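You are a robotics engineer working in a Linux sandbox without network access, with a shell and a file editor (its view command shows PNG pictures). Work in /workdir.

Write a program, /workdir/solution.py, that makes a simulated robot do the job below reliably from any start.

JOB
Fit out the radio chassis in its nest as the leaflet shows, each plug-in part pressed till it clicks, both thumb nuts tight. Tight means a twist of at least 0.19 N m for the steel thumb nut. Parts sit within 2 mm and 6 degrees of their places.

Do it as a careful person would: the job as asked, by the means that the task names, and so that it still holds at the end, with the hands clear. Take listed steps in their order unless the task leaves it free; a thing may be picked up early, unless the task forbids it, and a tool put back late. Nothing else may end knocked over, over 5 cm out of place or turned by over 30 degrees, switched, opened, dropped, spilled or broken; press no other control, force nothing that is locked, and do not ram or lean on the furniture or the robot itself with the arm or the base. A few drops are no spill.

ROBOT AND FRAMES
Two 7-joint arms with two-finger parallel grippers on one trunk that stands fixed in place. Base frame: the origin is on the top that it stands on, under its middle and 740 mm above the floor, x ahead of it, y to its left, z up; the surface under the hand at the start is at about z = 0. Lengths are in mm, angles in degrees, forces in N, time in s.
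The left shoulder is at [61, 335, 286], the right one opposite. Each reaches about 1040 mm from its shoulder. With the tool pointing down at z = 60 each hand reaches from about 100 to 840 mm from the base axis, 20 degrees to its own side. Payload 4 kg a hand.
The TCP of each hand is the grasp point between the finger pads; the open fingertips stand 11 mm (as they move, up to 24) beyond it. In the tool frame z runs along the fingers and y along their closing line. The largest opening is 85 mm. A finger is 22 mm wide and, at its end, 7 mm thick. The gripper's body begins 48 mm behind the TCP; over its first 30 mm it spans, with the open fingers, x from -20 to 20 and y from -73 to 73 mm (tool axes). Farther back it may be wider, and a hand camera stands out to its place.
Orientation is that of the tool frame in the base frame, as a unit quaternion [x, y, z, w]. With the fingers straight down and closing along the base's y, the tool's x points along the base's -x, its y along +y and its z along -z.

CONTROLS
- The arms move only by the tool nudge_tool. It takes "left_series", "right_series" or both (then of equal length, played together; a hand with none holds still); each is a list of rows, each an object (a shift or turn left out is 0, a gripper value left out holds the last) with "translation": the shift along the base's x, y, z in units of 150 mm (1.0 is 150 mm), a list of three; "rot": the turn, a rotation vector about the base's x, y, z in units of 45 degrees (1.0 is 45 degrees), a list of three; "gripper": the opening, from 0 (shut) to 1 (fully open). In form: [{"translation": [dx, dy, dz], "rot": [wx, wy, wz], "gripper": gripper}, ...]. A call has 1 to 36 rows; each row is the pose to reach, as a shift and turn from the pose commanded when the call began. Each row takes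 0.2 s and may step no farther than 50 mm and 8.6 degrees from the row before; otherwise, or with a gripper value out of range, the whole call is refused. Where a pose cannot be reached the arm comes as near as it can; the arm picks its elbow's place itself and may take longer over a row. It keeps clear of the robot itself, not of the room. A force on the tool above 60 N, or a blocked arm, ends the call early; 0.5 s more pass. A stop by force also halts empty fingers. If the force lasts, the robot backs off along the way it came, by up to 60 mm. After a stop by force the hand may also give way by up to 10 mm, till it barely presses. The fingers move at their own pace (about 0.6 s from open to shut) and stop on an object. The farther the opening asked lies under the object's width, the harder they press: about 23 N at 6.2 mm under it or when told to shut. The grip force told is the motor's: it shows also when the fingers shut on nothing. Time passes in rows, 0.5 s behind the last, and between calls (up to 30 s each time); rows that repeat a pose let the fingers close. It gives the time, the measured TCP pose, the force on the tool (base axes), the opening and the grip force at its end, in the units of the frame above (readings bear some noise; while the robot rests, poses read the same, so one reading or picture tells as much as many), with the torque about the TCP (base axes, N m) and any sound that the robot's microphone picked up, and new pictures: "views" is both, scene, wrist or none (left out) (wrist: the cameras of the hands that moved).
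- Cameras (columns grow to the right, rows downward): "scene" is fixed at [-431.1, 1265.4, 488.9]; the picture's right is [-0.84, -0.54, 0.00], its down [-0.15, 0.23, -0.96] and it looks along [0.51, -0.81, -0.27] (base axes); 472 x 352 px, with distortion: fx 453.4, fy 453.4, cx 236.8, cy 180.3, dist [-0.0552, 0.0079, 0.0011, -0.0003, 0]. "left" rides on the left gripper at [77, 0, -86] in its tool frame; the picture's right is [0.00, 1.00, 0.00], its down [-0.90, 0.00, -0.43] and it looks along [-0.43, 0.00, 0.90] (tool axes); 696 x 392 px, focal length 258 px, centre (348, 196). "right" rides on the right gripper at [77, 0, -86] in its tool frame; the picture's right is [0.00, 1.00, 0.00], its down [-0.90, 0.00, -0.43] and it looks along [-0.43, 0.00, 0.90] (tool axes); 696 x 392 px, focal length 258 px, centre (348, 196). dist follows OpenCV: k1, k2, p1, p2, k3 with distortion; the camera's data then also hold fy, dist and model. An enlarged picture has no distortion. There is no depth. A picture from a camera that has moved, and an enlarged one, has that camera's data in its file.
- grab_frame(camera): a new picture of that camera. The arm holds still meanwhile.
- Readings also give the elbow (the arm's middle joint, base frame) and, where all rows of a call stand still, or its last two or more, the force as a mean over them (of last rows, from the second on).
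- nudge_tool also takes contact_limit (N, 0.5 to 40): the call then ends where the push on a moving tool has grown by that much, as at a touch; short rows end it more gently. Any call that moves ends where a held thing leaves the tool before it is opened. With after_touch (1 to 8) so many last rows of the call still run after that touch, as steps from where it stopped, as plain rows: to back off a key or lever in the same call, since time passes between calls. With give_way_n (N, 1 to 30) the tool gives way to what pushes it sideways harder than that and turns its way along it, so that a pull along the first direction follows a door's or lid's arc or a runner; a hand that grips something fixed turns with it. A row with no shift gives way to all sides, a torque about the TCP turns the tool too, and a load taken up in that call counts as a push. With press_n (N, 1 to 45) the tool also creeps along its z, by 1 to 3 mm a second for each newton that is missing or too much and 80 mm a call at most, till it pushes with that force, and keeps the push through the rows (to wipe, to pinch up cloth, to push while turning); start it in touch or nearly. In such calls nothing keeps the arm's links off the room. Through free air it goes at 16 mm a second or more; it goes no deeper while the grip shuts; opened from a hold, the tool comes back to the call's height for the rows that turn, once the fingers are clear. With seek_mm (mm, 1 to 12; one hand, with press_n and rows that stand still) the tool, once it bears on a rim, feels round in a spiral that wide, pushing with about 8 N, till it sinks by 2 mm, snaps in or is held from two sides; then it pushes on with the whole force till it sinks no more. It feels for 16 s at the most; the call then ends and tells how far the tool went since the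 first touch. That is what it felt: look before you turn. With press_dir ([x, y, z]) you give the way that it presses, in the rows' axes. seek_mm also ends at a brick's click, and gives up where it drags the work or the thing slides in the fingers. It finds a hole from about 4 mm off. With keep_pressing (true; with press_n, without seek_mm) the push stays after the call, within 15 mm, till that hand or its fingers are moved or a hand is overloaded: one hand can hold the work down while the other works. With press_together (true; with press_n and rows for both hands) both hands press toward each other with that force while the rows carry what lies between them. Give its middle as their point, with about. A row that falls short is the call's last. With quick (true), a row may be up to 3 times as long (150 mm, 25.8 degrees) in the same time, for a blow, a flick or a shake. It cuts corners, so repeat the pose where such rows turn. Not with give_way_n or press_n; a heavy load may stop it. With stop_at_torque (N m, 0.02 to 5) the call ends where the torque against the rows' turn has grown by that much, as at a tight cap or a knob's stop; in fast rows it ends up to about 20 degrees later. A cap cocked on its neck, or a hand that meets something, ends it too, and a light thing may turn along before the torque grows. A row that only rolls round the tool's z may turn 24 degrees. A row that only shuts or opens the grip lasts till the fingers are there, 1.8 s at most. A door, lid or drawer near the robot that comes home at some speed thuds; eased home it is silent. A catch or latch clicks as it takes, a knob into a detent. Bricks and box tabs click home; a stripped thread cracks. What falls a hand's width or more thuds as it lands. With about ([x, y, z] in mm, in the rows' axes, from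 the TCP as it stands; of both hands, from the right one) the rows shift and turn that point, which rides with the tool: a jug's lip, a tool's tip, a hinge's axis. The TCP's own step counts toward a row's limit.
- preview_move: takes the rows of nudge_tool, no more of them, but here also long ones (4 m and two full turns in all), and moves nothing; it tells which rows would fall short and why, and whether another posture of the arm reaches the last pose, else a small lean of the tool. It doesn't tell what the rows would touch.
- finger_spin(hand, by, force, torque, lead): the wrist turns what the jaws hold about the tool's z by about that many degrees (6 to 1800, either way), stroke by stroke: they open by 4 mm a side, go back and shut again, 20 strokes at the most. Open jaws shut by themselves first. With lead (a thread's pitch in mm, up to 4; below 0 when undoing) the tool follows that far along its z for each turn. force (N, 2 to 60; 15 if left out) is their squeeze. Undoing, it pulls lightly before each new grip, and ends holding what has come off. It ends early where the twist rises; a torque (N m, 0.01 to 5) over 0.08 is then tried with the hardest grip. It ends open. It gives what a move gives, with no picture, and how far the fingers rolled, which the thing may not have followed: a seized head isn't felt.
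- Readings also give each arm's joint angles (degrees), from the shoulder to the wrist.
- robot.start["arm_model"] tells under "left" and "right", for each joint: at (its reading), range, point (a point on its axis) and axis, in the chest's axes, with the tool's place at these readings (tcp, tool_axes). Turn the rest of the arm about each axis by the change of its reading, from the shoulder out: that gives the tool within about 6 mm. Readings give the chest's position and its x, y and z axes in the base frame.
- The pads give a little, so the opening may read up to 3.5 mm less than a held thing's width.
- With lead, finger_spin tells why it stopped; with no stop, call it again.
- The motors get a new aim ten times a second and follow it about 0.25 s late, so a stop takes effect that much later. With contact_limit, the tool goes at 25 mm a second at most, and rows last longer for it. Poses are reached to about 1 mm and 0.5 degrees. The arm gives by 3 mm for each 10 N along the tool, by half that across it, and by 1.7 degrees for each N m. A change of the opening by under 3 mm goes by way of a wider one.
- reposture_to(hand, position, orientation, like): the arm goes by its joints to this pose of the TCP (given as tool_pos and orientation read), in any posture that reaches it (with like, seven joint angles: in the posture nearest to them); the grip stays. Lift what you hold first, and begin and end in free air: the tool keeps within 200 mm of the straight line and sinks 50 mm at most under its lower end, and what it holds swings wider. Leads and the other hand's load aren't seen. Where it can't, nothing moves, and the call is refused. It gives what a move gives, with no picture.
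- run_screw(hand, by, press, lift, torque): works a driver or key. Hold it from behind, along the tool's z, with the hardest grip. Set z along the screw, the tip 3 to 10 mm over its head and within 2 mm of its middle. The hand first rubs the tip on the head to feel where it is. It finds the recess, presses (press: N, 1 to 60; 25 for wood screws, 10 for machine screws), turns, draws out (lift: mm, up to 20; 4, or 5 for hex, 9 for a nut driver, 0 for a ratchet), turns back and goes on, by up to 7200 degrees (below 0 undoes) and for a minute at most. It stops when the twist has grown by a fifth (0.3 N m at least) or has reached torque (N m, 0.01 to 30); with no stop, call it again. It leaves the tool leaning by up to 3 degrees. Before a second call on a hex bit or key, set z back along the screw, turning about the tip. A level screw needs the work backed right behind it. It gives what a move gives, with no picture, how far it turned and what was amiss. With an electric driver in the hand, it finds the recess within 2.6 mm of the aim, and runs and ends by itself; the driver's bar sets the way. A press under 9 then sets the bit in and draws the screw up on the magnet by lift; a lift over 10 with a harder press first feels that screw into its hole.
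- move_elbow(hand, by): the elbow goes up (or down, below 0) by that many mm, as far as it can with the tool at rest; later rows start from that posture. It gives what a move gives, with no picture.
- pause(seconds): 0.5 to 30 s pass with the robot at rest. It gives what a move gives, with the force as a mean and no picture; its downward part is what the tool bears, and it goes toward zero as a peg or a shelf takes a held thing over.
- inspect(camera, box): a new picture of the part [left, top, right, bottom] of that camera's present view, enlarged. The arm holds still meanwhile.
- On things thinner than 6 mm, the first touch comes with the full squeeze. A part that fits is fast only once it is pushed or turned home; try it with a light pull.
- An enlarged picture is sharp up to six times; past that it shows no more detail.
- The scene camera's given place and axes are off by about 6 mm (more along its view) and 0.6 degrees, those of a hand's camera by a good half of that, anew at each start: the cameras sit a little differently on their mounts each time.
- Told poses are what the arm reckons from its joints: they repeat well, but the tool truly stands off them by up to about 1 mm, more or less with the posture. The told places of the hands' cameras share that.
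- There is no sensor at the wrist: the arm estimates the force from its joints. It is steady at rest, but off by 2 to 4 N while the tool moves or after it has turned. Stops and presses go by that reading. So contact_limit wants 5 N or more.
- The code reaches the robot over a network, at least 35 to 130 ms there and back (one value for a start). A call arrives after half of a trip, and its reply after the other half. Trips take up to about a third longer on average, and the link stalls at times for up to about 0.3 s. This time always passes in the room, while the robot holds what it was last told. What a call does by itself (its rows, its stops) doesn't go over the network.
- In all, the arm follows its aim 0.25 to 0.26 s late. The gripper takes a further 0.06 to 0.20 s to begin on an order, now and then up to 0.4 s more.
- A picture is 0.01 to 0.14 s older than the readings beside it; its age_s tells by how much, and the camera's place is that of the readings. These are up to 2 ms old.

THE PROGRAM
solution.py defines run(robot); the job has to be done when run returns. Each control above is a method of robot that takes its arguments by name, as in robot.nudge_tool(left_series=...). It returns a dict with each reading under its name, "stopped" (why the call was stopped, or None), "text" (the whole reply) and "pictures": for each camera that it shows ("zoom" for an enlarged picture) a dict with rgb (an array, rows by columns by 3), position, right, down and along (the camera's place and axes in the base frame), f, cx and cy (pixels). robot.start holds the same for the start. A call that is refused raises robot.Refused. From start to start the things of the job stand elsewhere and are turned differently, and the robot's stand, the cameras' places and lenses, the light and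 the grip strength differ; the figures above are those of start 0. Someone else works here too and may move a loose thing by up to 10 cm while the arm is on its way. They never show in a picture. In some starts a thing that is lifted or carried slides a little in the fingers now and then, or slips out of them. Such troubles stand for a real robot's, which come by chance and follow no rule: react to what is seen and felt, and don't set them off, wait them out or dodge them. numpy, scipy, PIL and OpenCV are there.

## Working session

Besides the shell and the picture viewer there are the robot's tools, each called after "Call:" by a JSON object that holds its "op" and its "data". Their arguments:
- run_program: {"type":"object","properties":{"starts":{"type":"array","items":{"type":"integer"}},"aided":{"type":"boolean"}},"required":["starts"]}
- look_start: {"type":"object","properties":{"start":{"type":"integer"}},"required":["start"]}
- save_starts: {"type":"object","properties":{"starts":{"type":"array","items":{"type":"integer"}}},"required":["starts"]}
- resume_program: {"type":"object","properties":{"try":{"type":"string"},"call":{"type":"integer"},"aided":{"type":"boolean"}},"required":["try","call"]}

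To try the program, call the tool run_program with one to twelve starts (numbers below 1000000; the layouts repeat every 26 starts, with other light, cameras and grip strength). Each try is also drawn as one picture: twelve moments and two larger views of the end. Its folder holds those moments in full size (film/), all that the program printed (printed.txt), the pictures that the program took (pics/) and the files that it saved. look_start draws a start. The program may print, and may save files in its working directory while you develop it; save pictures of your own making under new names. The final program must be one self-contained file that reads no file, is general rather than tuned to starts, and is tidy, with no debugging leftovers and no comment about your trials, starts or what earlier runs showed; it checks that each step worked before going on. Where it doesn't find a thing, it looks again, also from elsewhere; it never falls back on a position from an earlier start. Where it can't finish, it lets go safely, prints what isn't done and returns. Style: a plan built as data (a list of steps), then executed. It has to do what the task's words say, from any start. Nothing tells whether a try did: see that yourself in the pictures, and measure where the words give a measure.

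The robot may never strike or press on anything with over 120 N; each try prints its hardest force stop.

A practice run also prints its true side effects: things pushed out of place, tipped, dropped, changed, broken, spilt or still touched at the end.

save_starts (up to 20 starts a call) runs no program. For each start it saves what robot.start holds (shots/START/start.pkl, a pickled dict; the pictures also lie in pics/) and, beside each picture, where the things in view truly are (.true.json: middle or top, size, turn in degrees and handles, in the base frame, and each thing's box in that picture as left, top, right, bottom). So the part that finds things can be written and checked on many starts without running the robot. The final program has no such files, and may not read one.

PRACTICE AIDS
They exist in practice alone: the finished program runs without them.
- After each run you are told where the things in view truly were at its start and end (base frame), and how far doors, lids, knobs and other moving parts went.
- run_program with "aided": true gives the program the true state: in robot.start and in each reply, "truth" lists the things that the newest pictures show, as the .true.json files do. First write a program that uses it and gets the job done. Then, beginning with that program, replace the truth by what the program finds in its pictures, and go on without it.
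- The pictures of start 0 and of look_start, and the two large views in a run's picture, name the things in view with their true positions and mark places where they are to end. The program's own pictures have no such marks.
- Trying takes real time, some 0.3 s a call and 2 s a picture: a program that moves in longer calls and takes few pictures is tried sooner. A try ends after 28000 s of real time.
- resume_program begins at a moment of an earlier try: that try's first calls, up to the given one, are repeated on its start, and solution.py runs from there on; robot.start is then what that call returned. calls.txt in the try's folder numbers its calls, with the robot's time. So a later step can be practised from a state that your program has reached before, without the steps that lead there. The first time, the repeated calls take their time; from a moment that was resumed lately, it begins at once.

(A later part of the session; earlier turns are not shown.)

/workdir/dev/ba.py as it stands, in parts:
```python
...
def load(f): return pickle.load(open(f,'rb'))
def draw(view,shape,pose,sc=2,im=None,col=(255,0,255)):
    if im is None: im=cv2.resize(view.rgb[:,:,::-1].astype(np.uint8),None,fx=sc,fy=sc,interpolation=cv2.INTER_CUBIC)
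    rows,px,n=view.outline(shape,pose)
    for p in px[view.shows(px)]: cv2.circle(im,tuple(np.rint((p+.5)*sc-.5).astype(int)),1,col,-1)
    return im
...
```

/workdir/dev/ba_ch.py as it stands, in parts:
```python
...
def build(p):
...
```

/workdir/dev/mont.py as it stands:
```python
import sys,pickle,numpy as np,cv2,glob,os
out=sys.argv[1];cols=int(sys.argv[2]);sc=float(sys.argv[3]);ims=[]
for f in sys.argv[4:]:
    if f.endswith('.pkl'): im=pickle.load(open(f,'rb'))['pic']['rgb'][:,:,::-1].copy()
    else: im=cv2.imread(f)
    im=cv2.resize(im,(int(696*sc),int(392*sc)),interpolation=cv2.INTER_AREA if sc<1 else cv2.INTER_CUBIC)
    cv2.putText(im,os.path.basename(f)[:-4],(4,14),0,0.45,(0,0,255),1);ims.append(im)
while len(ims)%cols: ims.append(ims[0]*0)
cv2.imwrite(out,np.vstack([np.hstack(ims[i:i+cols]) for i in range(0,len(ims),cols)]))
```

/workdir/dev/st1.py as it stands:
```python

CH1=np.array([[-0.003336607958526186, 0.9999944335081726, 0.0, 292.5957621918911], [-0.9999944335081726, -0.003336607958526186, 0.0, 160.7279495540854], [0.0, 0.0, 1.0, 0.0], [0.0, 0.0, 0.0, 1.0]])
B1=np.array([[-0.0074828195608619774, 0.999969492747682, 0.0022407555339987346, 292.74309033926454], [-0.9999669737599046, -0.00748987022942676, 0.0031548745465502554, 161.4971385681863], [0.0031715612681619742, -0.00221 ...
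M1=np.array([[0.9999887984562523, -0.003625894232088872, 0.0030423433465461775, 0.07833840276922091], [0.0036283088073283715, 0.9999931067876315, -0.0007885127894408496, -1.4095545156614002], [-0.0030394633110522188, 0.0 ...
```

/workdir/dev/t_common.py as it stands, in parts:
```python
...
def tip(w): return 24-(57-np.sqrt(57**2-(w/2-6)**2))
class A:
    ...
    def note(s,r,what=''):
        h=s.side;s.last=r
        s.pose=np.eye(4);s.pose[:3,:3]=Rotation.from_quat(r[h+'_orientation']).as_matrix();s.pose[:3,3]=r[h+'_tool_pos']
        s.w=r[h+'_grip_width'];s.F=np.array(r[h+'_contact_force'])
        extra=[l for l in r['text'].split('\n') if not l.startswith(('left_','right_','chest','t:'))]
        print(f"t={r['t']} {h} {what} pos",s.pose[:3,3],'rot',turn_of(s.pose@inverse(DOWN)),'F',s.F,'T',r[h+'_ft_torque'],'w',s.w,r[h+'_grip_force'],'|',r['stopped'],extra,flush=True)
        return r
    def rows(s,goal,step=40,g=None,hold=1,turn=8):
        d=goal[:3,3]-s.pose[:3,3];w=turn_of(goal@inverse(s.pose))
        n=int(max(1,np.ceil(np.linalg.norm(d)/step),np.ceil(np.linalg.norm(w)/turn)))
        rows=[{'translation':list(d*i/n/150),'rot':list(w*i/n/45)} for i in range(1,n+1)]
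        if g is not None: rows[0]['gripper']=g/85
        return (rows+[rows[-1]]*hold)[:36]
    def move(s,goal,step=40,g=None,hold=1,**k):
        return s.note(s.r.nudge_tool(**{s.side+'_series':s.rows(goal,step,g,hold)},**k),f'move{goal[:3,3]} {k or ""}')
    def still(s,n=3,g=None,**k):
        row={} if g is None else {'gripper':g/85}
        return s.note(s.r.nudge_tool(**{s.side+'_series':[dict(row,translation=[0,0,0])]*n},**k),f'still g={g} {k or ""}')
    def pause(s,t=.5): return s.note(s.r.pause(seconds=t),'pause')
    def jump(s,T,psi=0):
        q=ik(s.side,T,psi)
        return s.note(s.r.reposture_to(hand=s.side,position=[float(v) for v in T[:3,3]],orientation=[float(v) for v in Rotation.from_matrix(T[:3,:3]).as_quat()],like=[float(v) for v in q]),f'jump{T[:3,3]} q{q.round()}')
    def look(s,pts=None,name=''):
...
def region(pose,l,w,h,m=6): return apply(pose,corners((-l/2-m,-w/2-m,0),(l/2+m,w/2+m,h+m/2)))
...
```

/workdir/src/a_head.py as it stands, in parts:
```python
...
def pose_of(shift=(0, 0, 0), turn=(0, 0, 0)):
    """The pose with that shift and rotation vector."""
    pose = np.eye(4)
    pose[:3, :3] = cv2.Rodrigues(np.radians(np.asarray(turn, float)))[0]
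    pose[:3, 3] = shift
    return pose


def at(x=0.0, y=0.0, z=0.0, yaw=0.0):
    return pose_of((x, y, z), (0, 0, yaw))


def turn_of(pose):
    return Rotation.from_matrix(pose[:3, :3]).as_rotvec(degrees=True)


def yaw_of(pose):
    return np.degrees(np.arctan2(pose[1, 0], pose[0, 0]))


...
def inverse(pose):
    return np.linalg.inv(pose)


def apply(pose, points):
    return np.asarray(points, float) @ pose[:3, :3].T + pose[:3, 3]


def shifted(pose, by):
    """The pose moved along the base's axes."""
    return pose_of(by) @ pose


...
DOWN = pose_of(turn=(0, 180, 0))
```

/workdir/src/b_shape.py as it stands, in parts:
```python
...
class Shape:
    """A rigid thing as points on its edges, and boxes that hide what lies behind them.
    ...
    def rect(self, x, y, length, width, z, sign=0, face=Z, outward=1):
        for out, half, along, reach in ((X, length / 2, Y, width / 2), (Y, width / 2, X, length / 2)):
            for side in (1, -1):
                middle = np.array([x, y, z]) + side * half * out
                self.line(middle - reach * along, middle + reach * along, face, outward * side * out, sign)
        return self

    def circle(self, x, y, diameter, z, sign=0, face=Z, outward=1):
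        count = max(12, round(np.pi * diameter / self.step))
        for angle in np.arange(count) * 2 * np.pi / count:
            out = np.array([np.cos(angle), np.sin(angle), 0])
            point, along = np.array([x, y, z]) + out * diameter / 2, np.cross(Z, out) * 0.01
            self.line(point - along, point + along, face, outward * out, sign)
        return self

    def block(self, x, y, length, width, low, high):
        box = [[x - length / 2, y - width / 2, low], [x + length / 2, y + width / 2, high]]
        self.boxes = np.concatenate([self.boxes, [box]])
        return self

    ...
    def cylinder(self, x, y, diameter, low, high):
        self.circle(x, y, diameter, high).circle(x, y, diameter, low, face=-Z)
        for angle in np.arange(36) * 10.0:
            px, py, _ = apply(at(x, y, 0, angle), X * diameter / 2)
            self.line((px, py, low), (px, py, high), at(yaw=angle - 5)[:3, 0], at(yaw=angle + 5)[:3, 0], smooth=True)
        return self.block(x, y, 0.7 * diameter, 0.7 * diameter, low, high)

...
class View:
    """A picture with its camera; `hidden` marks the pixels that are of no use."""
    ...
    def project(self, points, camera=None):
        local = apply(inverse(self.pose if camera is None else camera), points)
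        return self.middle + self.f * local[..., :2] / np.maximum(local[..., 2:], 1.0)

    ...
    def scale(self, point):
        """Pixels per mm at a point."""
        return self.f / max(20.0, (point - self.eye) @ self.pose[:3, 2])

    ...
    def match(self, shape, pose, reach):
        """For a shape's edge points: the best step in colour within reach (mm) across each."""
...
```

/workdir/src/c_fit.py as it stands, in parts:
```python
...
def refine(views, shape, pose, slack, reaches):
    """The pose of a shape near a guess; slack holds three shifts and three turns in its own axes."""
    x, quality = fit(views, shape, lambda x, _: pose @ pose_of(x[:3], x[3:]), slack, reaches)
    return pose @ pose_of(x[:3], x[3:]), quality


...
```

```bash
cd /workdir; cat > dev/t2.py <<'E'
def run(robot):
    R=A(robot,'right');R.mount=M1;ch,b=CH1,B1
    def side(P,l,w,h,az,pitch,name,dist=60):
        T=at(*P[:2,3],h/2,az)@DOWN@pose_of(turn=(0,pitch,0))@at(0,0,-dist-24)
        try: R.jump(T)
        except robot.Refused as e: print('refused',e);return
        R.look(region(P,l,w,h),name)
    R.still(3,g=85)
    N=at(393,-170,0)
    for p in(0,-20,-40): side(N,25,25,17,180,p,'nut',70)
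    R.jump(at(380,-100,200,180+30)@DOWN)
    Br=at(355,-6,0,57)
    for az,p in((237,0),(237,-25),(147,0),(147,-30)):
        side(Br@at(-62),44,18,16,az,p,'bridge_end',76);R.look(region(Br,166,18,16),'bridge')
    R.jump(at(380,-100,200,180+30)@DOWN)
    # press on the can with shut fingers
    S=b@at(-14,-47,1.6)
    R.jump(at(*S[:2,3],130,-90)@DOWN);R.still(4,g=0)
    R.move(at(*S[:2,3],21.6+16+24+8,-90)@DOWN)
    R.note(robot.nudge_tool(right_series=[{'translation':[0,0,-i/150]} for i in range(1,20)],contact_limit=12),'press')
    R.pause()
    R.note(robot.nudge_tool(right_series=[{'translation':[0,0,5/150]}]*2),'up5')
    R.still(3,press_n=15);R.pause()
    R.note(robot.nudge_tool(right_series=[{'translation':[0,0,1.2/150]}]*2),'up1.2')
    R.note(robot.nudge_tool(right_series=[{'translation':[0,0,40/150]}]*2),'up40')
    R.look(region(S,26,22,16,20),'can')
E
cat src/a_head.py src/b_shape.py src/c_fit.py dev/t_common.py dev/st1.py dev/t2.py > solution.py; python -c "import solution"; grep -n . runs/008_start1/calls.txt | sed -n '212,218p;290,300p'
```

```text
212:212 301.7 s inspect
213:213 303.6 s nudge_tool
214:214 304.8 s nudge_tool
215:215 307.2 s reposture_to
216:216 308.2 s nudge_tool
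217:217 309.2 s nudge_tool
218:218 310.2 s nudge_tool
290:290 387.0 s nudge_tool
291:291 388.2 s nudge_tool
292:292 389.4 s nudge_tool
293:293 390.5 s pause
294:294 392.3 s nudge_tool
295:295 401.5 s reposture_to
296:296 401.6 s inspect
297:297 408.1 s reposture_to
298:298 408.2 s inspect
```

Call:
{"op": "resume_program", "data": {"try": "008_start1", "call": 215, "aided": true}}

```text
start 1: the program ran to its end; ended at 350 s after 32 calls; force stops 0; side effects: none; picture: runs/009_start1/film.png
truly, at the start (base frame, mm): green main board middle [292.0, 382.0, 24.0], turned -90.0 degrees; white spacer middle [398.0, 206.0, 16.0], turned -45.0 degrees; white spacer middle [142.0, 314.0, 16.0], turned 118.0 degrees; hold-down bridge middle [355.0, -6.0, 8.0], turned 57.0 degrees; brown power connector middle [438.0, 514.0, 12.0], turned 165.0 degrees; grey speaker connector middle [155.0, 674.0, 12.0], turned 178.0 degrees; yellow phone connector middle [316.0, 543.0, 12.0], turned -50.0 degrees; silver tuner middle [400.0, -349.0, 15.0], turned 82.0 degrees; blue wireless module middle [547.0, -40.0, 15.0], turned 112.0 degrees; black heat sink middle [526.0, -181.0, 13.0], turned 53.0 degrees; gold shield can middle [456.0, -59.0, 8.0], turned -85.0 degrees; orange relay middle [253.0, -148.0, 11.0], turned 19.0 degrees; orange relay middle [385.0, -256.0, 11.0], turned -78.0 degrees; green blade fuse middle [247.0, -86.0, 10.0], turned 30.0 degrees; steel thumb nut middle [150.0, -333.0, 9.0], turned -136.0 degrees; steel thumb nut middle [393.0, -170.0, 9.0], turned -5.0 degrees
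truly, at the end (base frame, mm): green main board middle [292.0, 160.0, 32.0], turned -90.0 degrees; white spacer middle [398.0, 206.0, 16.0], turned -45.0 degrees; white spacer middle [142.0, 314.0, 16.0], turned 118.0 degrees; hold-down bridge middle [355.0, -6.0, 8.0], turned 57.0 degrees; brown power connector middle [438.0, 514.0, 12.0], turned 165.0 degrees; grey speaker connector middle [155.0, 674.0, 12.0], turned 178.0 degrees; yellow phone connector middle [316.0, 543.0, 12.0], turned -50.0 degrees; silver tuner middle [292.0, 194.0, 37.0], turned 89.0 degrees; blue wireless module middle [292.0, 123.0, 37.0], turned 90.0 degrees; black heat sink middle [246.0, 219.0, 39.0], turned 90.0 degrees; gold shield can middle [245.0, 175.0, 30.0], turned -90.0 degrees; orange relay middle [245.0, 145.0, 33.0], turned 89.0 degrees; steel thumb nut middle [150.0, -333.0, 9.0], turned -136.0 degrees; leaflet middle [570.0, 218.0, 133.0], turned -85.0 degrees
p[ 380. -100.  200.] q[ 36.  18.  -0. 105.  -0.  56.  -6.] pos [ 379.7 -100.1  200.3] rot [   0.16   -0.16 -150.2 ] F [-1.9 -0.7 -0.2] T [0.15, -0.19, -0.07] w 85.1 0.1 | None []
t=336.8 right jump[245.85 175.85 130.  ] q[70. 40. -0. 82. -0. 58. 20.] pos [245.3 175.9 130.1] rot [  0.     0.   -89.84] F [-0.6  0.7  1.3] T [-0.13, -0.23, 0.12] w 85.1 0.1 | None []
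t=338.8 right still g=0  pos [245.4 175.7 130. ] rot [ -0.13   0.13 -89.84] F [-0.2  1.   0.7] T [-0.21, -0.17, 0.13] w 0.0 17.4 | None ["right joints allow a turn about the tool's z of: [230.0, -200.0]"]
t=340.0 right move[245.85 175.85  69.6 ]  pos [246.3 175.8  69.2] rot [  0.13  -0.25 -90.32] F [-0.4  0.8  2.2] T [-0.05, -0.08, 0.2] w 0.0 16.6 | None ["right joints allow a turn about the tool's z of: [230.0, -200.0]"]
t=343.9 right press pos [246.3 175.9  62. ] rot [  0.13  -0.25 -90.4 ] F [-0.9 -1.4 -0.5] T [0.17, -0.27, -0.01] w 0.0 16.7 | stopped in row 16 (right hand): the force on the tool changed by as much as was asked; the commanded pose now lies on the row's line, as far along as the tool got ["right joints allow a turn about the tool's z of: [230.0, -200.0]", 'heard: snap', "stopped in row 16 (right hand): the force on the tool changed by as much as was asked; the commanded pose now lies on the row's line, as far along as the tool got"]
t=345.0 right pause pos [246.4 176.2  62. ] rot [  0.13  -0.25 -90.4 ] F [-0.7 -1.2 -1. ] T [0.22, -0.28, 0.0] w 0.0 17.0 | None []
t=346.0 right up5 pos [246.3 176.1  66.5] rot [  0.13  -0.13 -90.4 ] F [ 0.4 -0.1 -1.3] T [0.15, -0.12, -0.06] w 0.0 16.6 | None ["right joints allow a turn about the tool's z of: [230.0, -200.0]"]
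t=347.2 right still g=None {'press_n': 15} pos [246.5 176.7  62.1] rot [  0.25  -0.25 -90.4 ] F [-1.  -4.1 14.9] T [-0.09, -0.11, -0.14] w 0.0 13.1 | None ["right joints allow a turn about the tool's z of: [230.0, -200.0]"]
t=348.3 right pause pos [246.5 176.7  62.1] rot [  0.25  -0.25 -90.4 ] F [-1.  -3.9 15.1] T [-0.12, -0.11, -0.14] w 0.0 12.8 | None []
t=349.3 right up1.2 pos [246.5 176.7  62.1] rot [  0.25  -0.25 -90.4 ] F [-0.7 -3.4 13.2] T [-0.1, -0.13, -0.13] w 0.0 13.4 | None ["right joints allow a turn about the tool's z of: [230.0, -200.0]"]
t=350.3 right up40 pos [246.6 175.9  93.6] rot [  0.13  -0.13 -90.4 ] F [ 0.5  0.1 -1.1] T [-0.14, -0.17, -0.09] w 0.0 16.7 | None ["right joints allow a turn about the tool's z of: [230.0, -200.0]"]
   look can tool by camera [246.76 176.84  93.86] [  0.24  -0.19 -90.34] f 902.7
```

```bash
cd /workdir; python dev/mont.py pics/m.png 3 0.75 runs/009_start1/r0*.pkl
```

```text
(no output)
```

View /workdir/pics/m.png

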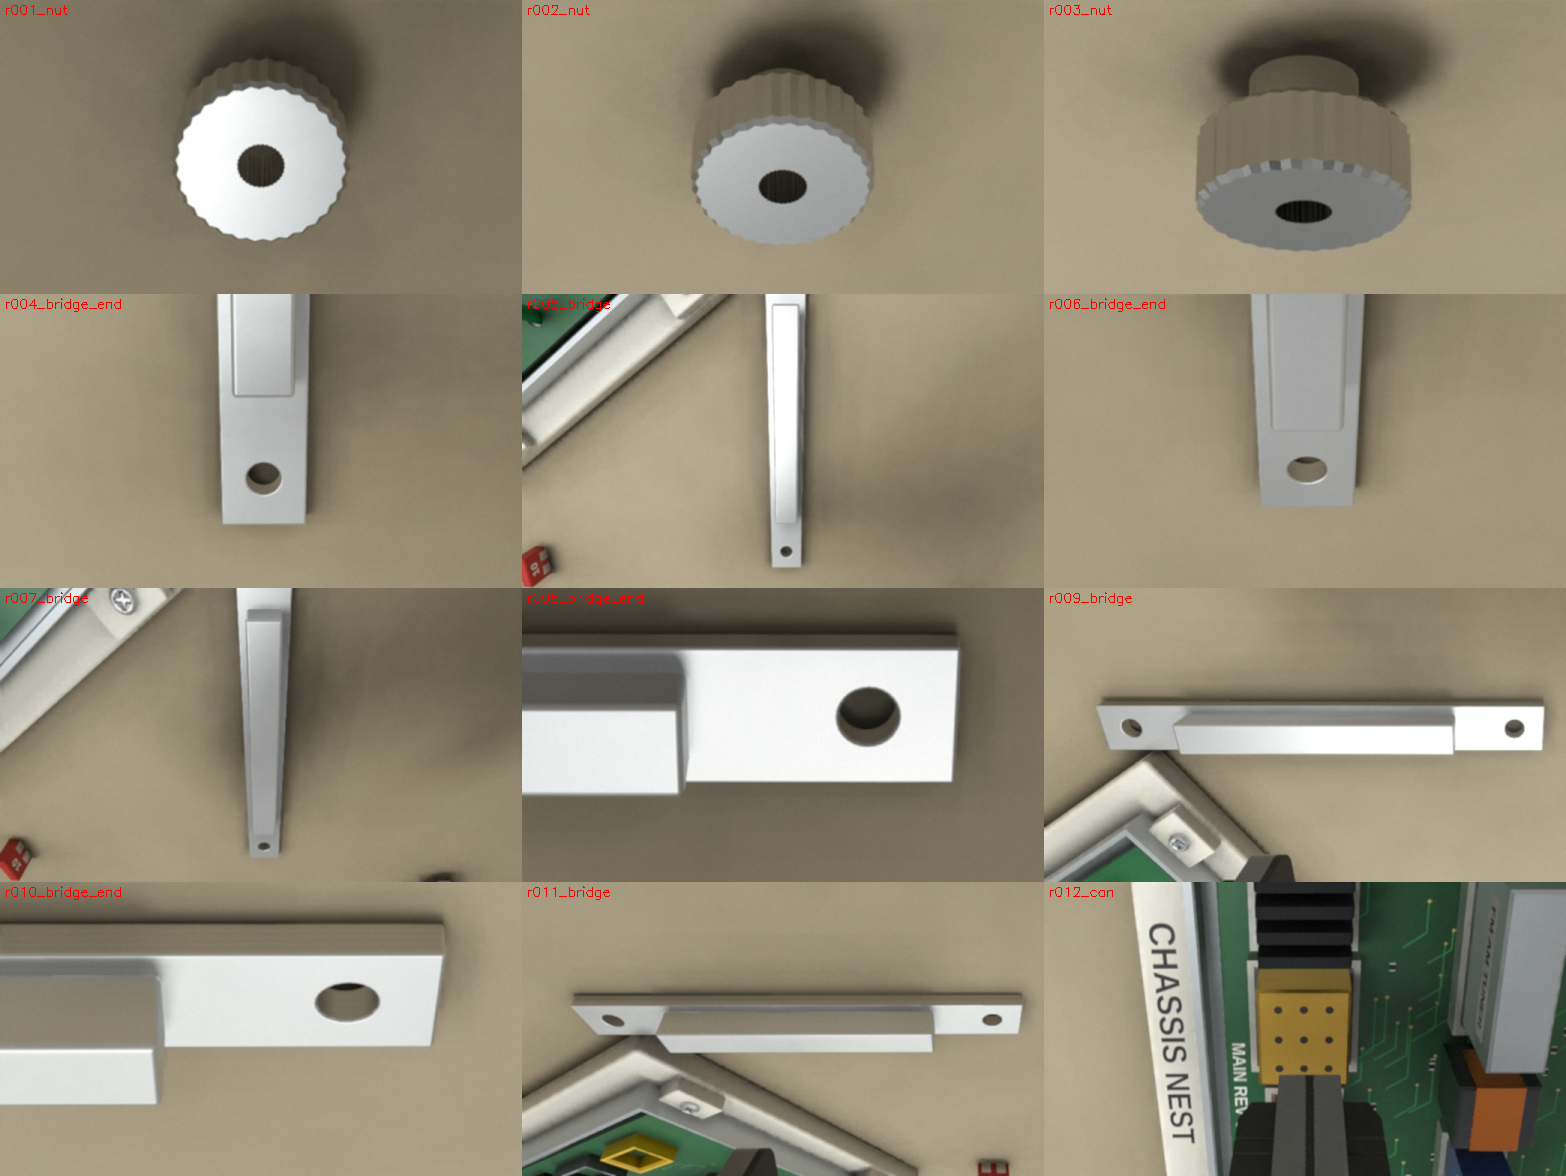

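```bash
cd /workdir/dev; cat > ba_parts.py <<'E'
from ba import *
exec(open('/workdir/src/c_fit.py').read())
def views(pat): 
    out=[]
    for f in sorted(glob.glob(pat)):
        d=load(f);out.append(View(d['pic'],d['mount']))
    return out
def adj(build,par,vs,pose,reaches):
    names=list(par)
    for reach in reaches:
        sh=build(par);D=[]
        for k in names:
            q=dict(par);q[k]+=1e-4;D.append((build(q).rows[:,:3]-sh.rows[:,:3])/1e-4 if len(build(q).rows)==len(sh.rows) else 0*sh.rows[:,:3])
        D=np.array(D).reshape(len(names),len(sh.rows),3)
        idx={tuple(np.round(p,6)):i for i,p in enumerate(sh.rows[:,:3])}
        M=[]
        for v in vs:
            P,n,t,w=v.match(sh,pose,reach);ii=np.array([idx[tuple(np.round(p,6))] for p in P],int);M.append((v,P,n,t,w,D[:,ii]))
        def res(x):
            ps=pose@at(x[0],x[1],x[2],x[3]);r=[x[4:]*.3,x[2:4]*.3]
            for v,P,n,t,w,Dv in M: r.append(w*((v.project(apply(ps,P+np.tensordot(x[4:],Dv,1)))*n).sum(1)-t)/max(.5,reach*v.scale(pose[:3,3])/4))
            return np.concatenate(r)
        s=least_squares(res,np.zeros(4+len(names)),loss='cauchy',max_nfev=10);x=s.x
        pose=pose@at(*x[:4])
        for k,d in zip(names,x[4:]): par[k]+=d
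    print(np.median(abs(s.fun)),pose[:3,3],turn_of(pose),{k:round(float(v),2) for k,v in par.items()},flush=True)
    return par,pose
def br(p):
    s=Shape(1.).rect(0,0,p['L'],p['W'],p['t']).rect(0,0,p['l'],p['w'],p['h']).block(0,0,p['l'],p['w'],p['t'],p['h']).rect(0,0,p['L'],p['W'],0,face=-Z).block(0,0,p['L'],p['W'],0,p['t'])
    s.step=.5
    for i in(1,-1): s.circle(i*p['x'],0,p['d'],p['t'],outward=-1)
    return s
vs=views('../runs/009_start1/*bridge*.pkl')
p,P=adj(br,dict(L=166,W=18,t=4,l=100,w=12,h=16,x=72,d=7.5),vs,at(355.3,-5,0,57),[2,2,1.5,1,.7,.5,.4])
a=[draw(vs[i],br(p),P,1) for i in(0,4,6,7)]
def nut(p): return Shape(.6).circle(0,0,p['D'],p['h']).circle(0,0,p['d'],p['h'],outward=-1).circle(0,0,25,p['low'],face=-Z).circle(0,0,p['hub'],0,face=-Z).block(0,0,19,19,p['low'],p['h']-.3)
vs=views('../runs/009_start1/*nut*.pkl')
p,P=adj(nut,dict(D=23.5,h=17,d=6.5,low=7,hub=13),vs,at(393.3,-169,0,0),[2,2,1.5,1,.7,.5,.4])
a+=[draw(vs[i],nut(p),P,1) for i in(0,2)]
cv2.imwrite('../pics/m.png',np.vstack([np.hstack(a[i:i+2]) for i in(0,2,4)]))
E
python ba_parts.py
```

```text
0.6638823321730037 [355.37  -5.49   0.31] [ 0.    0.   56.82] {'L': 165.37, 'W': 17.84, 't': 4.58, 'l': 98.37, 'w': 10.83, 'h': 15.56, 'x': 71.97, 'd': 7.38}
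0.7330918091697732 [ 393.02 -168.93    0.02] [  0.     0.   -25.44] {'D': 23.41, 'h': 16.98, 'd': 6.45, 'low': 7.86, 'hub': 13.13}
```

View /workdir/pics/m.png

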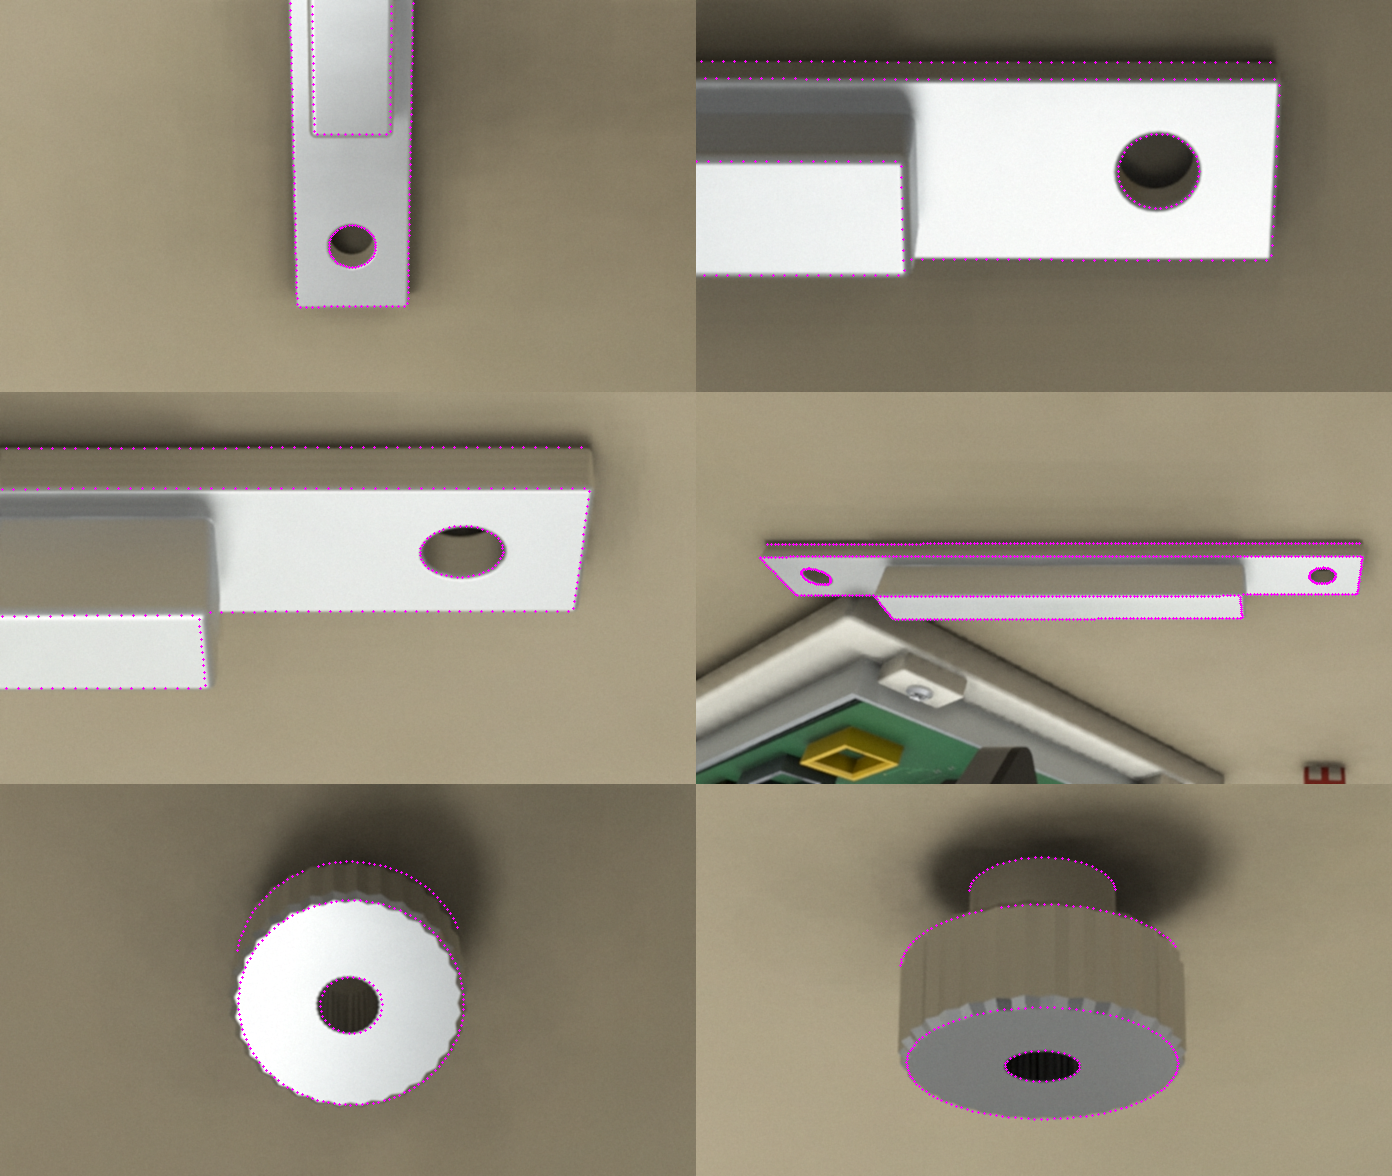

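```bash
cd /workdir; cat > dev/t3.py <<'E'
SP=Shape(.6).cylinder(0,0,14,0,31).circle(0,0,6.6,31,outward=-1)
BR=Shape(1.5).rect(0,0,166,18,5).rect(0,0,98.6,10.9,16).block(0,0,99,11,5,16).block(0,0,166,18,0,5)
BR.step=.5;BR.circle(72,0,7.5,5,1,outward=-1).circle(-72,0,7.5,5,1,outward=-1)
NUT=Shape(.6).circle(0,0,23.4,17).circle(0,0,6.5,17,1,outward=-1)
def run(robot):
    R=A(robot,'right');R.mount=M1;ch,b=CH1,B1
    R.aim=R.pose.copy()
    def go(goal,step=40,g=None,**k):
        d=np.round(goal[:3,3]-R.aim[:3,3],1);w=turn_of(goal@inverse(R.aim))
        n=int(max(1,np.ceil(np.linalg.norm(d)/step),np.ceil(np.linalg.norm(w)/8)))
        rows=[{'translation':list(d*i/n/150),'rot':list(w*i/n/45)} for i in range(1,n+1)]
        if g is not None: rows[0]['gripper']=g/85
        r=R.note(robot.nudge_tool(right_series=(rows+rows[-1:])[:36],**k),f'go{goal[:3,3]} {k or ""}')
        R.aim=goal.copy()
        if r['stopped']: R.aim[2,3]=R.pose[2,3]
        return r
    def jump(T): R.jump(T);R.aim=T.copy()
    def look(pts,name):
        v=R.look(pts,name);return v
    OFF=np.array([.15,.8,.08])
    def pick(P,sh,dims,G,name):
        l,w,h=dims
        jump(shifted(P@G,(0,0,110)));go(shifted(P@G,(0,0,70)),g=w+12)
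        v=look(region(P,l,w,h),name)
        P,q=refine([v],sh,P,[3,3,.01,.01,.01,2 if l>w else .01],[2,1.5,1,.6,.4]);print('part',P[:3,3],yaw_of(P),q)
        go(shifted(P@G,(0,0,18)-OFF));go(shifted(P@G,-OFF),step=5,contact_limit=8);R.still(4,g=0)
        v=look(region(P,l,w,h),name+'_gripped')
        P2,q=refine([v],sh,P,[3,3,.01,.01,.01,2 if l>w else .01],[1.5,1,.6,.4]);held=inverse(v.tool)@P2;print('part',P2[:3,3],yaw_of(P2),q,'in tool',held[:3,3])
        go(shifted(R.aim,(0,0,130)),step=25)
        return held
    def over(S,held,sh,dims,name,z):
        jump(shifted(S@inverse(held),(0,0,z+35)))
        go(shifted(S@inverse(held),(0,0,z+4)-OFF))
        v=look(region(R.pose@held,*dims),name+'_over')
        P2,q=refine([v],sh,v.tool@held,[1,.3,1,.3,1,.3],[1.5,1,.6,.4]);print('part in tool',(inverse(v.tool)@P2)[:3,3],turn_of(inverse(v.tool@held)@P2),q)
        print('      part at',(inverse(S)@v.tool@held)[:3,3])
    rel=lambda S,held:print('      part at',(inverse(S)@shifted(R.pose,OFF)@held)[:3,3])
    go(shifted(R.aim,(0,0,80)),g=26)
    for P,pitch,sx in((at(398,206,0,-90),0,72),(at(142,314,0,180),-15,-72)):
        G=at(0,0,31-10)@DOWN@pose_of(turn=(0,pitch,0))@at(0,0,-24)
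        print('lean',(P@G)[:3,2])
        held=pick(P,SP,(14,14,31),G,'spacer')
        S=ch@at(sx,0,21.6)
        over(S,held,SP,(14,14,31),'spacer',46.4)
        goal=shifted(S@inverse(held),-OFF)
        go(shifted(goal,(0,0,36)),step=1.5,contact_limit=6);rel(S,held)
        go(shifted(goal,(0,0,-3)),step=3,contact_limit=6);rel(S,held)
        look(region(S,14,14,50,15),'spacer_in')
        R.still(3,g=22);go(shifted(R.aim,(0,0,110)))
    P=at(355.4,-5.5,0,236.8);G=at(0,0,16-9)@DOWN@at(0,0,-24)
    held=pick(P,BR,(166,12,16),G,'bridge')
    S=ch@at(0,0,52.6)
    over(S,held,BR,(166,18,16),'bridge',15.4)
    goal=shifted(S@inverse(held),-OFF)
    go(shifted(goal,(0,0,-3)),step=1.5,contact_limit=6);rel(S,held)
    R.still(3,g=22);go(shifted(R.aim,(0,0,90)));look(region(S,166,18,16),'bridge_on')
    P=at(393,-169,0,205);G=at(0,0,17-5)@DOWN@at(0,0,-tip(25))
    held=pick(P,NUT,(25,25,17),G,'nut')
    S=ch@at(72,0,57.6)
    over(S,held,NUT,(25,25,17),'nut',10.4)
    goal=shifted(S@inverse(held),-OFF)
    go(shifted(goal,(0,0,-3)),step=1,contact_limit=6);rel(S,held)
    look(region(S,25,25,27,15),'nut_on')
    for i in range(3):
        r=R.note(robot.finger_spin(hand='right',by=720,force=15,torque=.26,lead=1.0),'spin');print(r['text']);rel(S,held)
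        look(region(S,25,25,27,15),'nut_spun')
E
cat src/a_head.py src/b_shape.py src/c_fit.py dev/t_common.py dev/st1.py dev/t3.py > solution.py; python -c "import solution"; tail -2 runs/009_start1/calls.txt
```

```text
246 350.3 s nudge_tool
247 350.4 s inspect
```

Call:
{"op": "resume_program", "data": {"try": "009_start1", "call": 246, "aided": true}}

```text
start 1: the program crashed; ended at 375 s after 18 calls; force stops 0; side effects: none; picture: runs/010_start1/film.png
truly, at the start (base frame, mm): green main board middle [292.0, 382.0, 24.0], turned -90.0 degrees; white spacer middle [398.0, 206.0, 16.0], turned -45.0 degrees; white spacer middle [142.0, 314.0, 16.0], turned 118.0 degrees; hold-down bridge middle [355.0, -6.0, 8.0], turned 57.0 degrees; brown power connector middle [438.0, 514.0, 12.0], turned 165.0 degrees; grey speaker connector middle [155.0, 674.0, 12.0], turned 178.0 degrees; yellow phone connector middle [316.0, 543.0, 12.0], turned -50.0 degrees; silver tuner middle [400.0, -349.0, 15.0], turned 82.0 degrees; blue wireless module middle [547.0, -40.0, 15.0], turned 112.0 degrees; black heat sink middle [526.0, -181.0, 13.0], turned 53.0 degrees; gold shield can middle [456.0, -59.0, 8.0], turned -85.0 degrees; orange relay middle [253.0, -148.0, 11.0], turned 19.0 degrees; orange relay middle [385.0, -256.0, 11.0], turned -78.0 degrees; green blade fuse middle [247.0, -86.0, 10.0], turned 30.0 degrees; steel thumb nut middle [150.0, -333.0, 9.0], turned -136.0 degrees; steel thumb nut middle [393.0, -170.0, 9.0], turned -5.0 degrees
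truly, at the end (base frame, mm): green main board middle [292.0, 160.0, 32.0], turned -90.0 degrees; white spacer middle [292.0, 88.0, 38.0], turned -45.0 degrees; white spacer middle [142.0, 314.0, 16.0], turned 118.0 degrees; hold-down bridge middle [355.0, -6.0, 8.0], turned 57.0 degrees; brown power connector middle [438.0, 514.0, 12.0], turned 165.0 degrees; grey speaker connector middle [155.0, 674.0, 12.0], turned 178.0 degrees; yellow phone connector middle [316.0, 543.0, 12.0], turned -50.0 degrees; silver tuner middle [292.0, 194.0, 37.0], turned 89.0 degrees; blue wireless module middle [292.0, 123.0, 37.0], turned 90.0 degrees; black heat sink middle [246.0, 219.0, 39.0], turned 90.0 degrees; gold shield can middle [245.0, 175.0, 30.0], turned -90.0 degrees; orange relay middle [245.0, 145.0, 33.0], turned 89.0 degrees; red blade fuse middle [184.0, 11.0, 10.0], turned 52.0 degrees; green blade fuse middle [262.0, 94.0, 31.0], turned 91.0 degrees; steel thumb nut middle [150.0, -333.0, 9.0], turned -136.0 degrees; leaflet middle [570.0, 218.0, 133.0], turned -85.0 degrees
2.4 | None ["right joints allow a turn about the tool's z of: [260.0, -200.0]"]
      part at [-0.35 -0.13 35.78]
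t=371.3 right go[292.16  88.15  63.32] {'contact_limit': 6} pos [291.9  88.1  66.6] rot [  0.13  -0.25 -89.84] F [0.5 0.5 0.7] T [0.01, 0.09, 0.14] w 14.1 23.3 | stopped in row 14 (right hand): the force on the tool changed by as much as was asked; the commanded pose now lies on the row's line, as far along as the tool got ["right joints allow a turn about the tool's z of: [260.0, -200.0]", "stopped in row 14 (right hand): the force on the tool changed by as much as was asked; the commanded pose now lies on the row's line, as far along as the tool got"]
      part at [ 0.05 -0.23  0.28]
   look spacer_in tool by camera [292.13  88.94  66.85] [  0.15  -0.21 -89.85] f 673.9
t=373.0 right still g=22  pos [291.9  88.2  66.6] rot [  0.13  -0.25 -89.84] F [0.5 0.7 0.2] T [0.06, 0.08, 0.09] w 21.8 0.1 | None ["right joints allow a turn about the tool's z of: [260.0, -200.0]"]
t=374.4 right go[292.16  88.15 176.6 ]  pos [291.9  87.8 176.7] rot [  0.13  -0.25 -89.84] F [ 0.   0.5 -0.6] T [0.04, 0.11, 0.12] w 21.8 0.2 | None ["right joints allow a turn about the tool's z of: [260.0, -200.0]"]
lean [-0.26  0.   -0.97]
Traceback (most recent call last):
  File "solution.py", line 446, in run
    held=pick(P,SP,(14,14,31),G,'spacer')
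  File "solution.py", line 427, in pick
    jump(shifted(P@G,(0,0,110)));go(shifted(P@G,(0,0,70)),g=w+12)
    ~~~~^^^^^^^^^^^^^^^^^^^^^^^^
  File "solution.py", line 421, in jump
    def jump(T): R.jump(T);R.aim=T.copy()
                 ~~~~~~^^^
  File "solution.py", line 362, in jump
    return s.note(s.r.reposture_to(hand=s.side,position=[float(v) for v in T[:3,3]],orientation=[float(v) for v in Rotation.from_matrix(T[:3,:3]).as_quat()],like=[float(v) for v in q]),f'jump{T[:3,3]} q{q.round()}')
                  ~~~~~~~~~~~~~~~~^^^^^^^^^^^^^^^^^^^^^^^^^^^^^^^^^^^^^^^^^^^^^^^^^^^^^^^^^^^^^^^^^^^^^^^^^^^^^^^^^^^^^^^^^^^^^^^^^^^^^^^^^^^^^^^^^^^^^^^^^^^^^^^^^^^^^^^^^^^^^^^^^^^^^^
Refused: it found no way there; nothing moved
```

```bash
cd /workdir; cat > dev/t4.py <<'E'
def run(robot):
    R=A(robot,'right');L=A(robot,'left')
    def prev(a,poses):
        rows=[{'translation':list((T[:3,3]-a.pose[:3,3])/150),'rot':list(turn_of(T@inverse(a.pose))/45)} for T in poses]
        r=robot.preview_move(**{a.side+'_series':rows})
        return r
    for pitch in(0,-15,-25,-35):
      for yaw in(180,):
        G=at(0,0,21,yaw)@DOWN@pose_of(turn=(0,pitch,0))@at(0,0,-24)
        Ts=[at(300,250,100)@G,at(300,314,0)@G]+[at(x,314,0)@G for x in range(260,100,-10)]
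        r=prev(R,Ts);print(pitch,yaw,r['text'],[k for k in r])
    for pitch in(0,15,25,35):
        G=at(0,0,21,0)@DOWN@pose_of(turn=(0,pitch,0))@at(0,0,-24)
        Ts=[at(300,250,100)@G,at(300,314,0)@G]+[at(x,314,0)@G for x in range(260,100,-10)]
        r=prev(R,Ts);print(pitch,'cam to column',r['text'])
    for pitch in(0,-15,-30,-40):
        G=at(0,0,21,180)@DOWN@pose_of(turn=(0,pitch,0))@at(0,0,-24)
        Ts=[at(400,-200,150)@G,at(400,-330,0)@G]+[at(x,-330,0)@G for x in range(330,100,-10)]
        r=prev(R,Ts);print(pitch,'own',r['text'])
    for yaw in(180,):
        G=at(0,0,21,yaw)@DOWN@at(0,0,-24)
        Ts=[at(300,0,100)@G,at(300,0,0)@G]+[at(x,0,0)@G for x in range(220,60,-10)]
        r=prev(R,Ts);print('mast',r['text'])
E
cat src/a_head.py src/b_shape.py src/c_fit.py dev/t_common.py dev/st1.py dev/t4.py > solution.py; python -c "import solution"; tail -2 runs/010_start1/calls.txt
```

```text
262 373.0 s nudge_tool
263 374.4 s nudge_tool
```

Call:
{"op": "resume_program", "data": {"try": "010_start1", "call": 263}}

```text
start 1: the program ran to its end; ended at 376 s after 13 calls; force stops 0; side effects: none; picture: runs/011_start1/film.png
truly, at the start (base frame, mm): green main board middle [292.0, 382.0, 24.0], turned -90.0 degrees; white spacer middle [398.0, 206.0, 16.0], turned -45.0 degrees; white spacer middle [142.0, 314.0, 16.0], turned 118.0 degrees; hold-down bridge middle [355.0, -6.0, 8.0], turned 57.0 degrees; brown power connector middle [438.0, 514.0, 12.0], turned 165.0 degrees; grey speaker connector middle [155.0, 674.0, 12.0], turned 178.0 degrees; yellow phone connector middle [316.0, 543.0, 12.0], turned -50.0 degrees; silver tuner middle [400.0, -349.0, 15.0], turned 82.0 degrees; blue wireless module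 middle [547.0, -40.0, 15.0], turned 112.0 degrees; black heat sink middle [526.0, -181.0, 13.0], turned 53.0 degrees; gold shield can middle [456.0, -59.0, 8.0], turned -85.0 degrees; orange relay middle [253.0, -148.0, 11.0], turned 19.0 degrees; orange relay middle [385.0, -256.0, 11.0], turned -78.0 degrees; green blade fuse middle [247.0, -86.0, 10.0], turned 30.0 degrees; steel thumb nut middle [150.0, -333.0, 9.0], turned -136.0 degrees; steel thumb nut middle [393.0, -170.0, 9.0], turned -5.0 degrees
truly, at the end (base frame, mm): green main board middle [292.0, 160.0, 32.0], turned -90.0 degrees; white spacer middle [292.0, 88.0, 38.0], turned -45.0 degrees; white spacer middle [142.0, 314.0, 16.0], turned 118.0 degrees; hold-down bridge middle [355.0, -6.0, 8.0], turned 57.0 degrees; brown power connector middle [438.0, 514.0, 12.0], turned 165.0 degrees; grey speaker connector middle [155.0, 674.0, 12.0], turned 178.0 degrees; yellow phone connector middle [316.0, 543.0, 12.0], turned -50.0 degrees; silver tuner middle [292.0, 194.0, 37.0], turned 89.0 degrees; blue wireless module middle [292.0, 123.0, 37.0], turned 90.0 degrees; black heat sink middle [246.0, 219.0, 39.0], turned 90.0 degrees; gold shield can middle [245.0, 175.0, 30.0], turned -90.0 degrees; orange relay middle [245.0, 145.0, 33.0], turned 89.0 degrees; red blade fuse middle [184.0, 11.0, 10.0], turned 52.0 degrees; green blade fuse middle [262.0, 94.0, 31.0], turned 91.0 degrees; steel thumb nut middle [150.0, -333.0, 9.0], turned -136.0 degrees; leaflet middle [570.0, 218.0, 133.0], turned -85.0 degrees
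here) ['stopped', 'text', 'right hand would fall short', 'pictures']
-15 180 right hand would fall short: row 16, 17, 18 (row 16: the arm would meet the robot's body; short by 13.0 mm and 0.0 degrees; no clear posture reaches the last pose from here) ['stopped', 'text', 'right hand would fall short', 'pictures']
-25 180 right hand would fall short: row 2, 17, 18 (row 2: joint 4 at its end (1 is at the shoulder); short by 29.0 mm and 0.0 degrees; no clear posture reaches the last pose from here) ['stopped', 'text', 'right hand would fall short', 'pictures']
-35 180 right hand would fall short: row 2, 3, 4, 5, 17, 18 (row 2: joint 4, 6 at its end (1 is at the shoulder); short by 104.0 mm and 0.0 degrees; no clear posture reaches the last pose from here) ['stopped', 'text', 'right hand would fall short', 'pictures']
0 cam to column right hand would fall short: row 8, 9, 10, 11, 12, 13, 14, 15, 16, 17, 18 (row 8: the arm would meet the robot's body; short by 6.0 mm and 0.0 degrees; no clear posture reaches the last pose from here)
15 cam to column right hand would fall short: row 12, 13, 14, 15, 16, 17, 18 (row 12: the arm would meet the robot's body; short by 9.0 mm and 0.0 degrees; no clear posture reaches the last pose from here)
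25 cam to column right hand would fall short: row 2, 15, 16, 17, 18 (row 2: joint 4 at its end (1 is at the shoulder); short by 30.0 mm and 0.0 degrees; no clear posture reaches the last pose from here)
35 cam to column right hand would fall short: row 2, 3, 4, 5, 17, 18 (row 2: joint 4 at its end (1 is at the shoulder); short by 105.0 mm and 0.0 degrees; no clear posture reaches the last pose from here)
0 own right hand would fall short: row 9, 10, 11, 12, 13, 14, 15, 16, 17, 18, 19, 20, 21, 22, 23, 24, 25 (row 9: joint 4 at its end (1 is at the shoulder); short by 12.0 mm and 0.0 degrees; no clear posture reaches the last pose from here)
-15 own right hand would fall short: row 16, 17, 18, 19, 20, 21, 22, 23, 24, 25 (row 16: joint 4 at its end (1 is at the shoulder); short by 9.0 mm and 0.0 degrees; no clear posture reaches the last pose from here)
-30 own right hand would fall short: row 23, 24, 25 (row 23: joint 4 at its end (1 is at the shoulder); short by 6.0 mm and 0.0 degrees; no clear posture reaches the last pose from here)
-40 own right hand would fall short: row 25 (row 25: the arm would meet the robot's body; short by 12.0 mm and 0.0 degrees; no clear posture reaches the last pose from here)
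mast every row is in reach
```

```bash
cd /workdir; sed -n 3,3p runs/011_start1/printed.txt; cat > dev/t3b.py <<'E'
E
python - <<'E'
s=open('/workdir/dev/t3.py').read()
s=s.replace("for P,pitch,sx in((at(398,206,0,-90),0,72),(at(142,314,0,180),-15,-72)):","for P,pitch,sx in((at(142,314,0,180),-22,-72),):").replace("    go(shifted(R.aim,(0,0,80)),g=26)\n","").replace("G=at(0,0,31-10)","G=at(0,0,31-10)")
s=s.replace("jump(shifted(P@G,(0,0,110)));go(shifted(P@G,(0,0,70)),g=w+12)","jump(P@G@at(0,0,-110));go(P@G@at(0,0,-70),g=w+12)").replace("go(shifted(P@G,(0,0,18)-OFF))","go(shifted(P@G@at(0,0,-18),-OFF))").replace("go(shifted(R.aim,(0,0,130)),step=25)","go(R.aim@at(0,0,-130),step=25)")
open('/workdir/dev/t3b.py','w').write(s)
E
cat src/a_head.py src/b_shape.py src/c_fit.py dev/t_common.py dev/st1.py dev/t3b.py > solution.py; python -c "import solution"
```

```text
0 180 right hand would fall short: row 13, 14, 15, 16, 17, 18 (row 13: the arm would meet the robot's body; short by 13.0 mm and 0.0 degrees; no clear posture reaches the last pose from here) ['stopped', 'text', 'right hand would fall short', 'pictures']
```

Call:
{"op": "resume_program", "data": {"try": "010_start1", "call": 263}}

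```text
start 1: the program crashed; ended at 388 s after 8 calls; force stops 0; side effects: board spacer1 is still touched; picture: runs/012_start1/film.png
truly, at the start (base frame, mm): green main board middle [292.0, 382.0, 24.0], turned -90.0 degrees; white spacer middle [398.0, 206.0, 16.0], turned -45.0 degrees; white spacer middle [142.0, 314.0, 16.0], turned 118.0 degrees; hold-down bridge middle [355.0, -6.0, 8.0], turned 57.0 degrees; brown power connector middle [438.0, 514.0, 12.0], turned 165.0 degrees; grey speaker connector middle [155.0, 674.0, 12.0], turned 178.0 degrees; yellow phone connector middle [316.0, 543.0, 12.0], turned -50.0 degrees; silver tuner middle [400.0, -349.0, 15.0], turned 82.0 degrees; blue wireless module middle [547.0, -40.0, 15.0], turned 112.0 degrees; black heat sink middle [526.0, -181.0, 13.0], turned 53.0 degrees; gold shield can middle [456.0, -59.0, 8.0], turned -85.0 degrees; orange relay middle [253.0, -148.0, 11.0], turned 19.0 degrees; orange relay middle [385.0, -256.0, 11.0], turned -78.0 degrees; green blade fuse middle [247.0, -86.0, 10.0], turned 30.0 degrees; steel thumb nut middle [150.0, -333.0, 9.0], turned -136.0 degrees; steel thumb nut middle [393.0, -170.0, 9.0], turned -5.0 degrees
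truly, at the end (base frame, mm): green main board middle [292.0, 160.0, 32.0], turned -90.0 degrees; white spacer middle [292.0, 88.0, 38.0], turned -45.0 degrees; white spacer middle [191.0, 314.0, 136.0], turned 116.0 degrees; hold-down bridge middle [355.0, -6.0, 8.0], turned 57.0 degrees; brown power connector middle [438.0, 514.0, 12.0], turned 165.0 degrees; grey speaker connector middle [155.0, 674.0, 12.0], turned 178.0 degrees; yellow phone connector middle [316.0, 543.0, 12.0], turned -50.0 degrees; silver tuner middle [292.0, 194.0, 37.0], turned 89.0 degrees; blue wireless module middle [292.0, 123.0, 37.0], turned 90.0 degrees; black heat sink middle [246.0, 219.0, 39.0], turned 90.0 degrees; gold shield can middle [245.0, 175.0, 30.0], turned -90.0 degrees; orange relay middle [245.0, 145.0, 33.0], turned 89.0 degrees; red blade fuse middle [184.0, 11.0, 10.0], turned 52.0 degrees; green blade fuse middle [262.0, 94.0, 31.0], turned 91.0 degrees; steel thumb nut middle [150.0, -333.0, 9.0], turned -136.0 degrees; leaflet middle [570.0, 218.0, 133.0], turned -85.0 degrees
 -0.02] w 25.9 0.0 | None ["right joints allow a turn about the tool's z of: [70.0, -60.0]"]
t=385.8 right still g=0  pos [151.9 314.6  43.1] rot [ -34.     -0.18 -176.64] F [ 0.1 -0.8  0.3] T [0.12, 0.19, -0.05] w 13.3 22.7 | None ["right joints allow a turn about the tool's z of: [80.0, -60.0]"]
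   look spacer_gripped tool by camera [151.68 315.28  43.25] [ -33.92   -0.09 -176.62] f 1221.4
part [142.44 315.26   0.  ] -179.99999555226702 0.8897500912764035 in tool [ 7.44 -0.02 43.6 ]
t=388.0 right go[200.4  314.53 163.71]  pos [200.2 314.1 163.3] rot [ -34.     -0.18 -176.64] F [ 0.5 -0.8 -0.3] T [0.21, -0.08, 0.02] w 13.3 23.3 | None ["right joints allow a turn about the tool's z of: [110.0, -250.0]"]
solution.py:327: RuntimeWarning: invalid value encountered in sqrt
  a=(L1*L1-L2*L2+d*d)/(2*d);r=np.sqrt(L1*L1-a*a)
  r = _umath_linalg.det(a, signature=signature)
Traceback (most recent call last):
  File "solution.py", line 447, in run
    over(S,held,SP,(14,14,31),'spacer',46.4)
    ~~~~^^^^^^^^^^^^^^^^^^^^^^^^^^^^^^^^^^^^
  File "solution.py", line 436, in over
    jump(shifted(S@inverse(held),(0,0,z+35)))
    ~~~~^^^^^^^^^^^^^^^^^^^^^^^^^^^^^^^^^^^^^
  File "solution.py", line 421, in jump
    def jump(T): R.jump(T);R.aim=T.copy()
                 ~~~~~~^^^
  File "solution.py", line 361, in jump
    q=ik(s.side,T,psi)
  File "solution.py", line 332, in ik
    q123=Rotation.from_matrix(R3).as_euler('ZYZ',degrees=True)
         ~~~~~~~~~~~~~~~~~~~~^^^^
  File "scipy/spatial/transform/_rotation.pyx", line 1159, in scipy.spatial.transform._rotation.Rotation.from_matrix
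numpy.linalg.LinAlgError: SVD did not converge
```

```bash
cd /workdir; sed -i 's/S=ch@at(sx,0,21.6)/S=ch@at(sx,0,21.6,180)/' dev/t3b.py
cat src/a_head.py src/b_shape.py src/c_fit.py dev/t_common.py dev/st1.py dev/t3b.py > solution.py; python -c "import solution"
```

```text
(no output)
```

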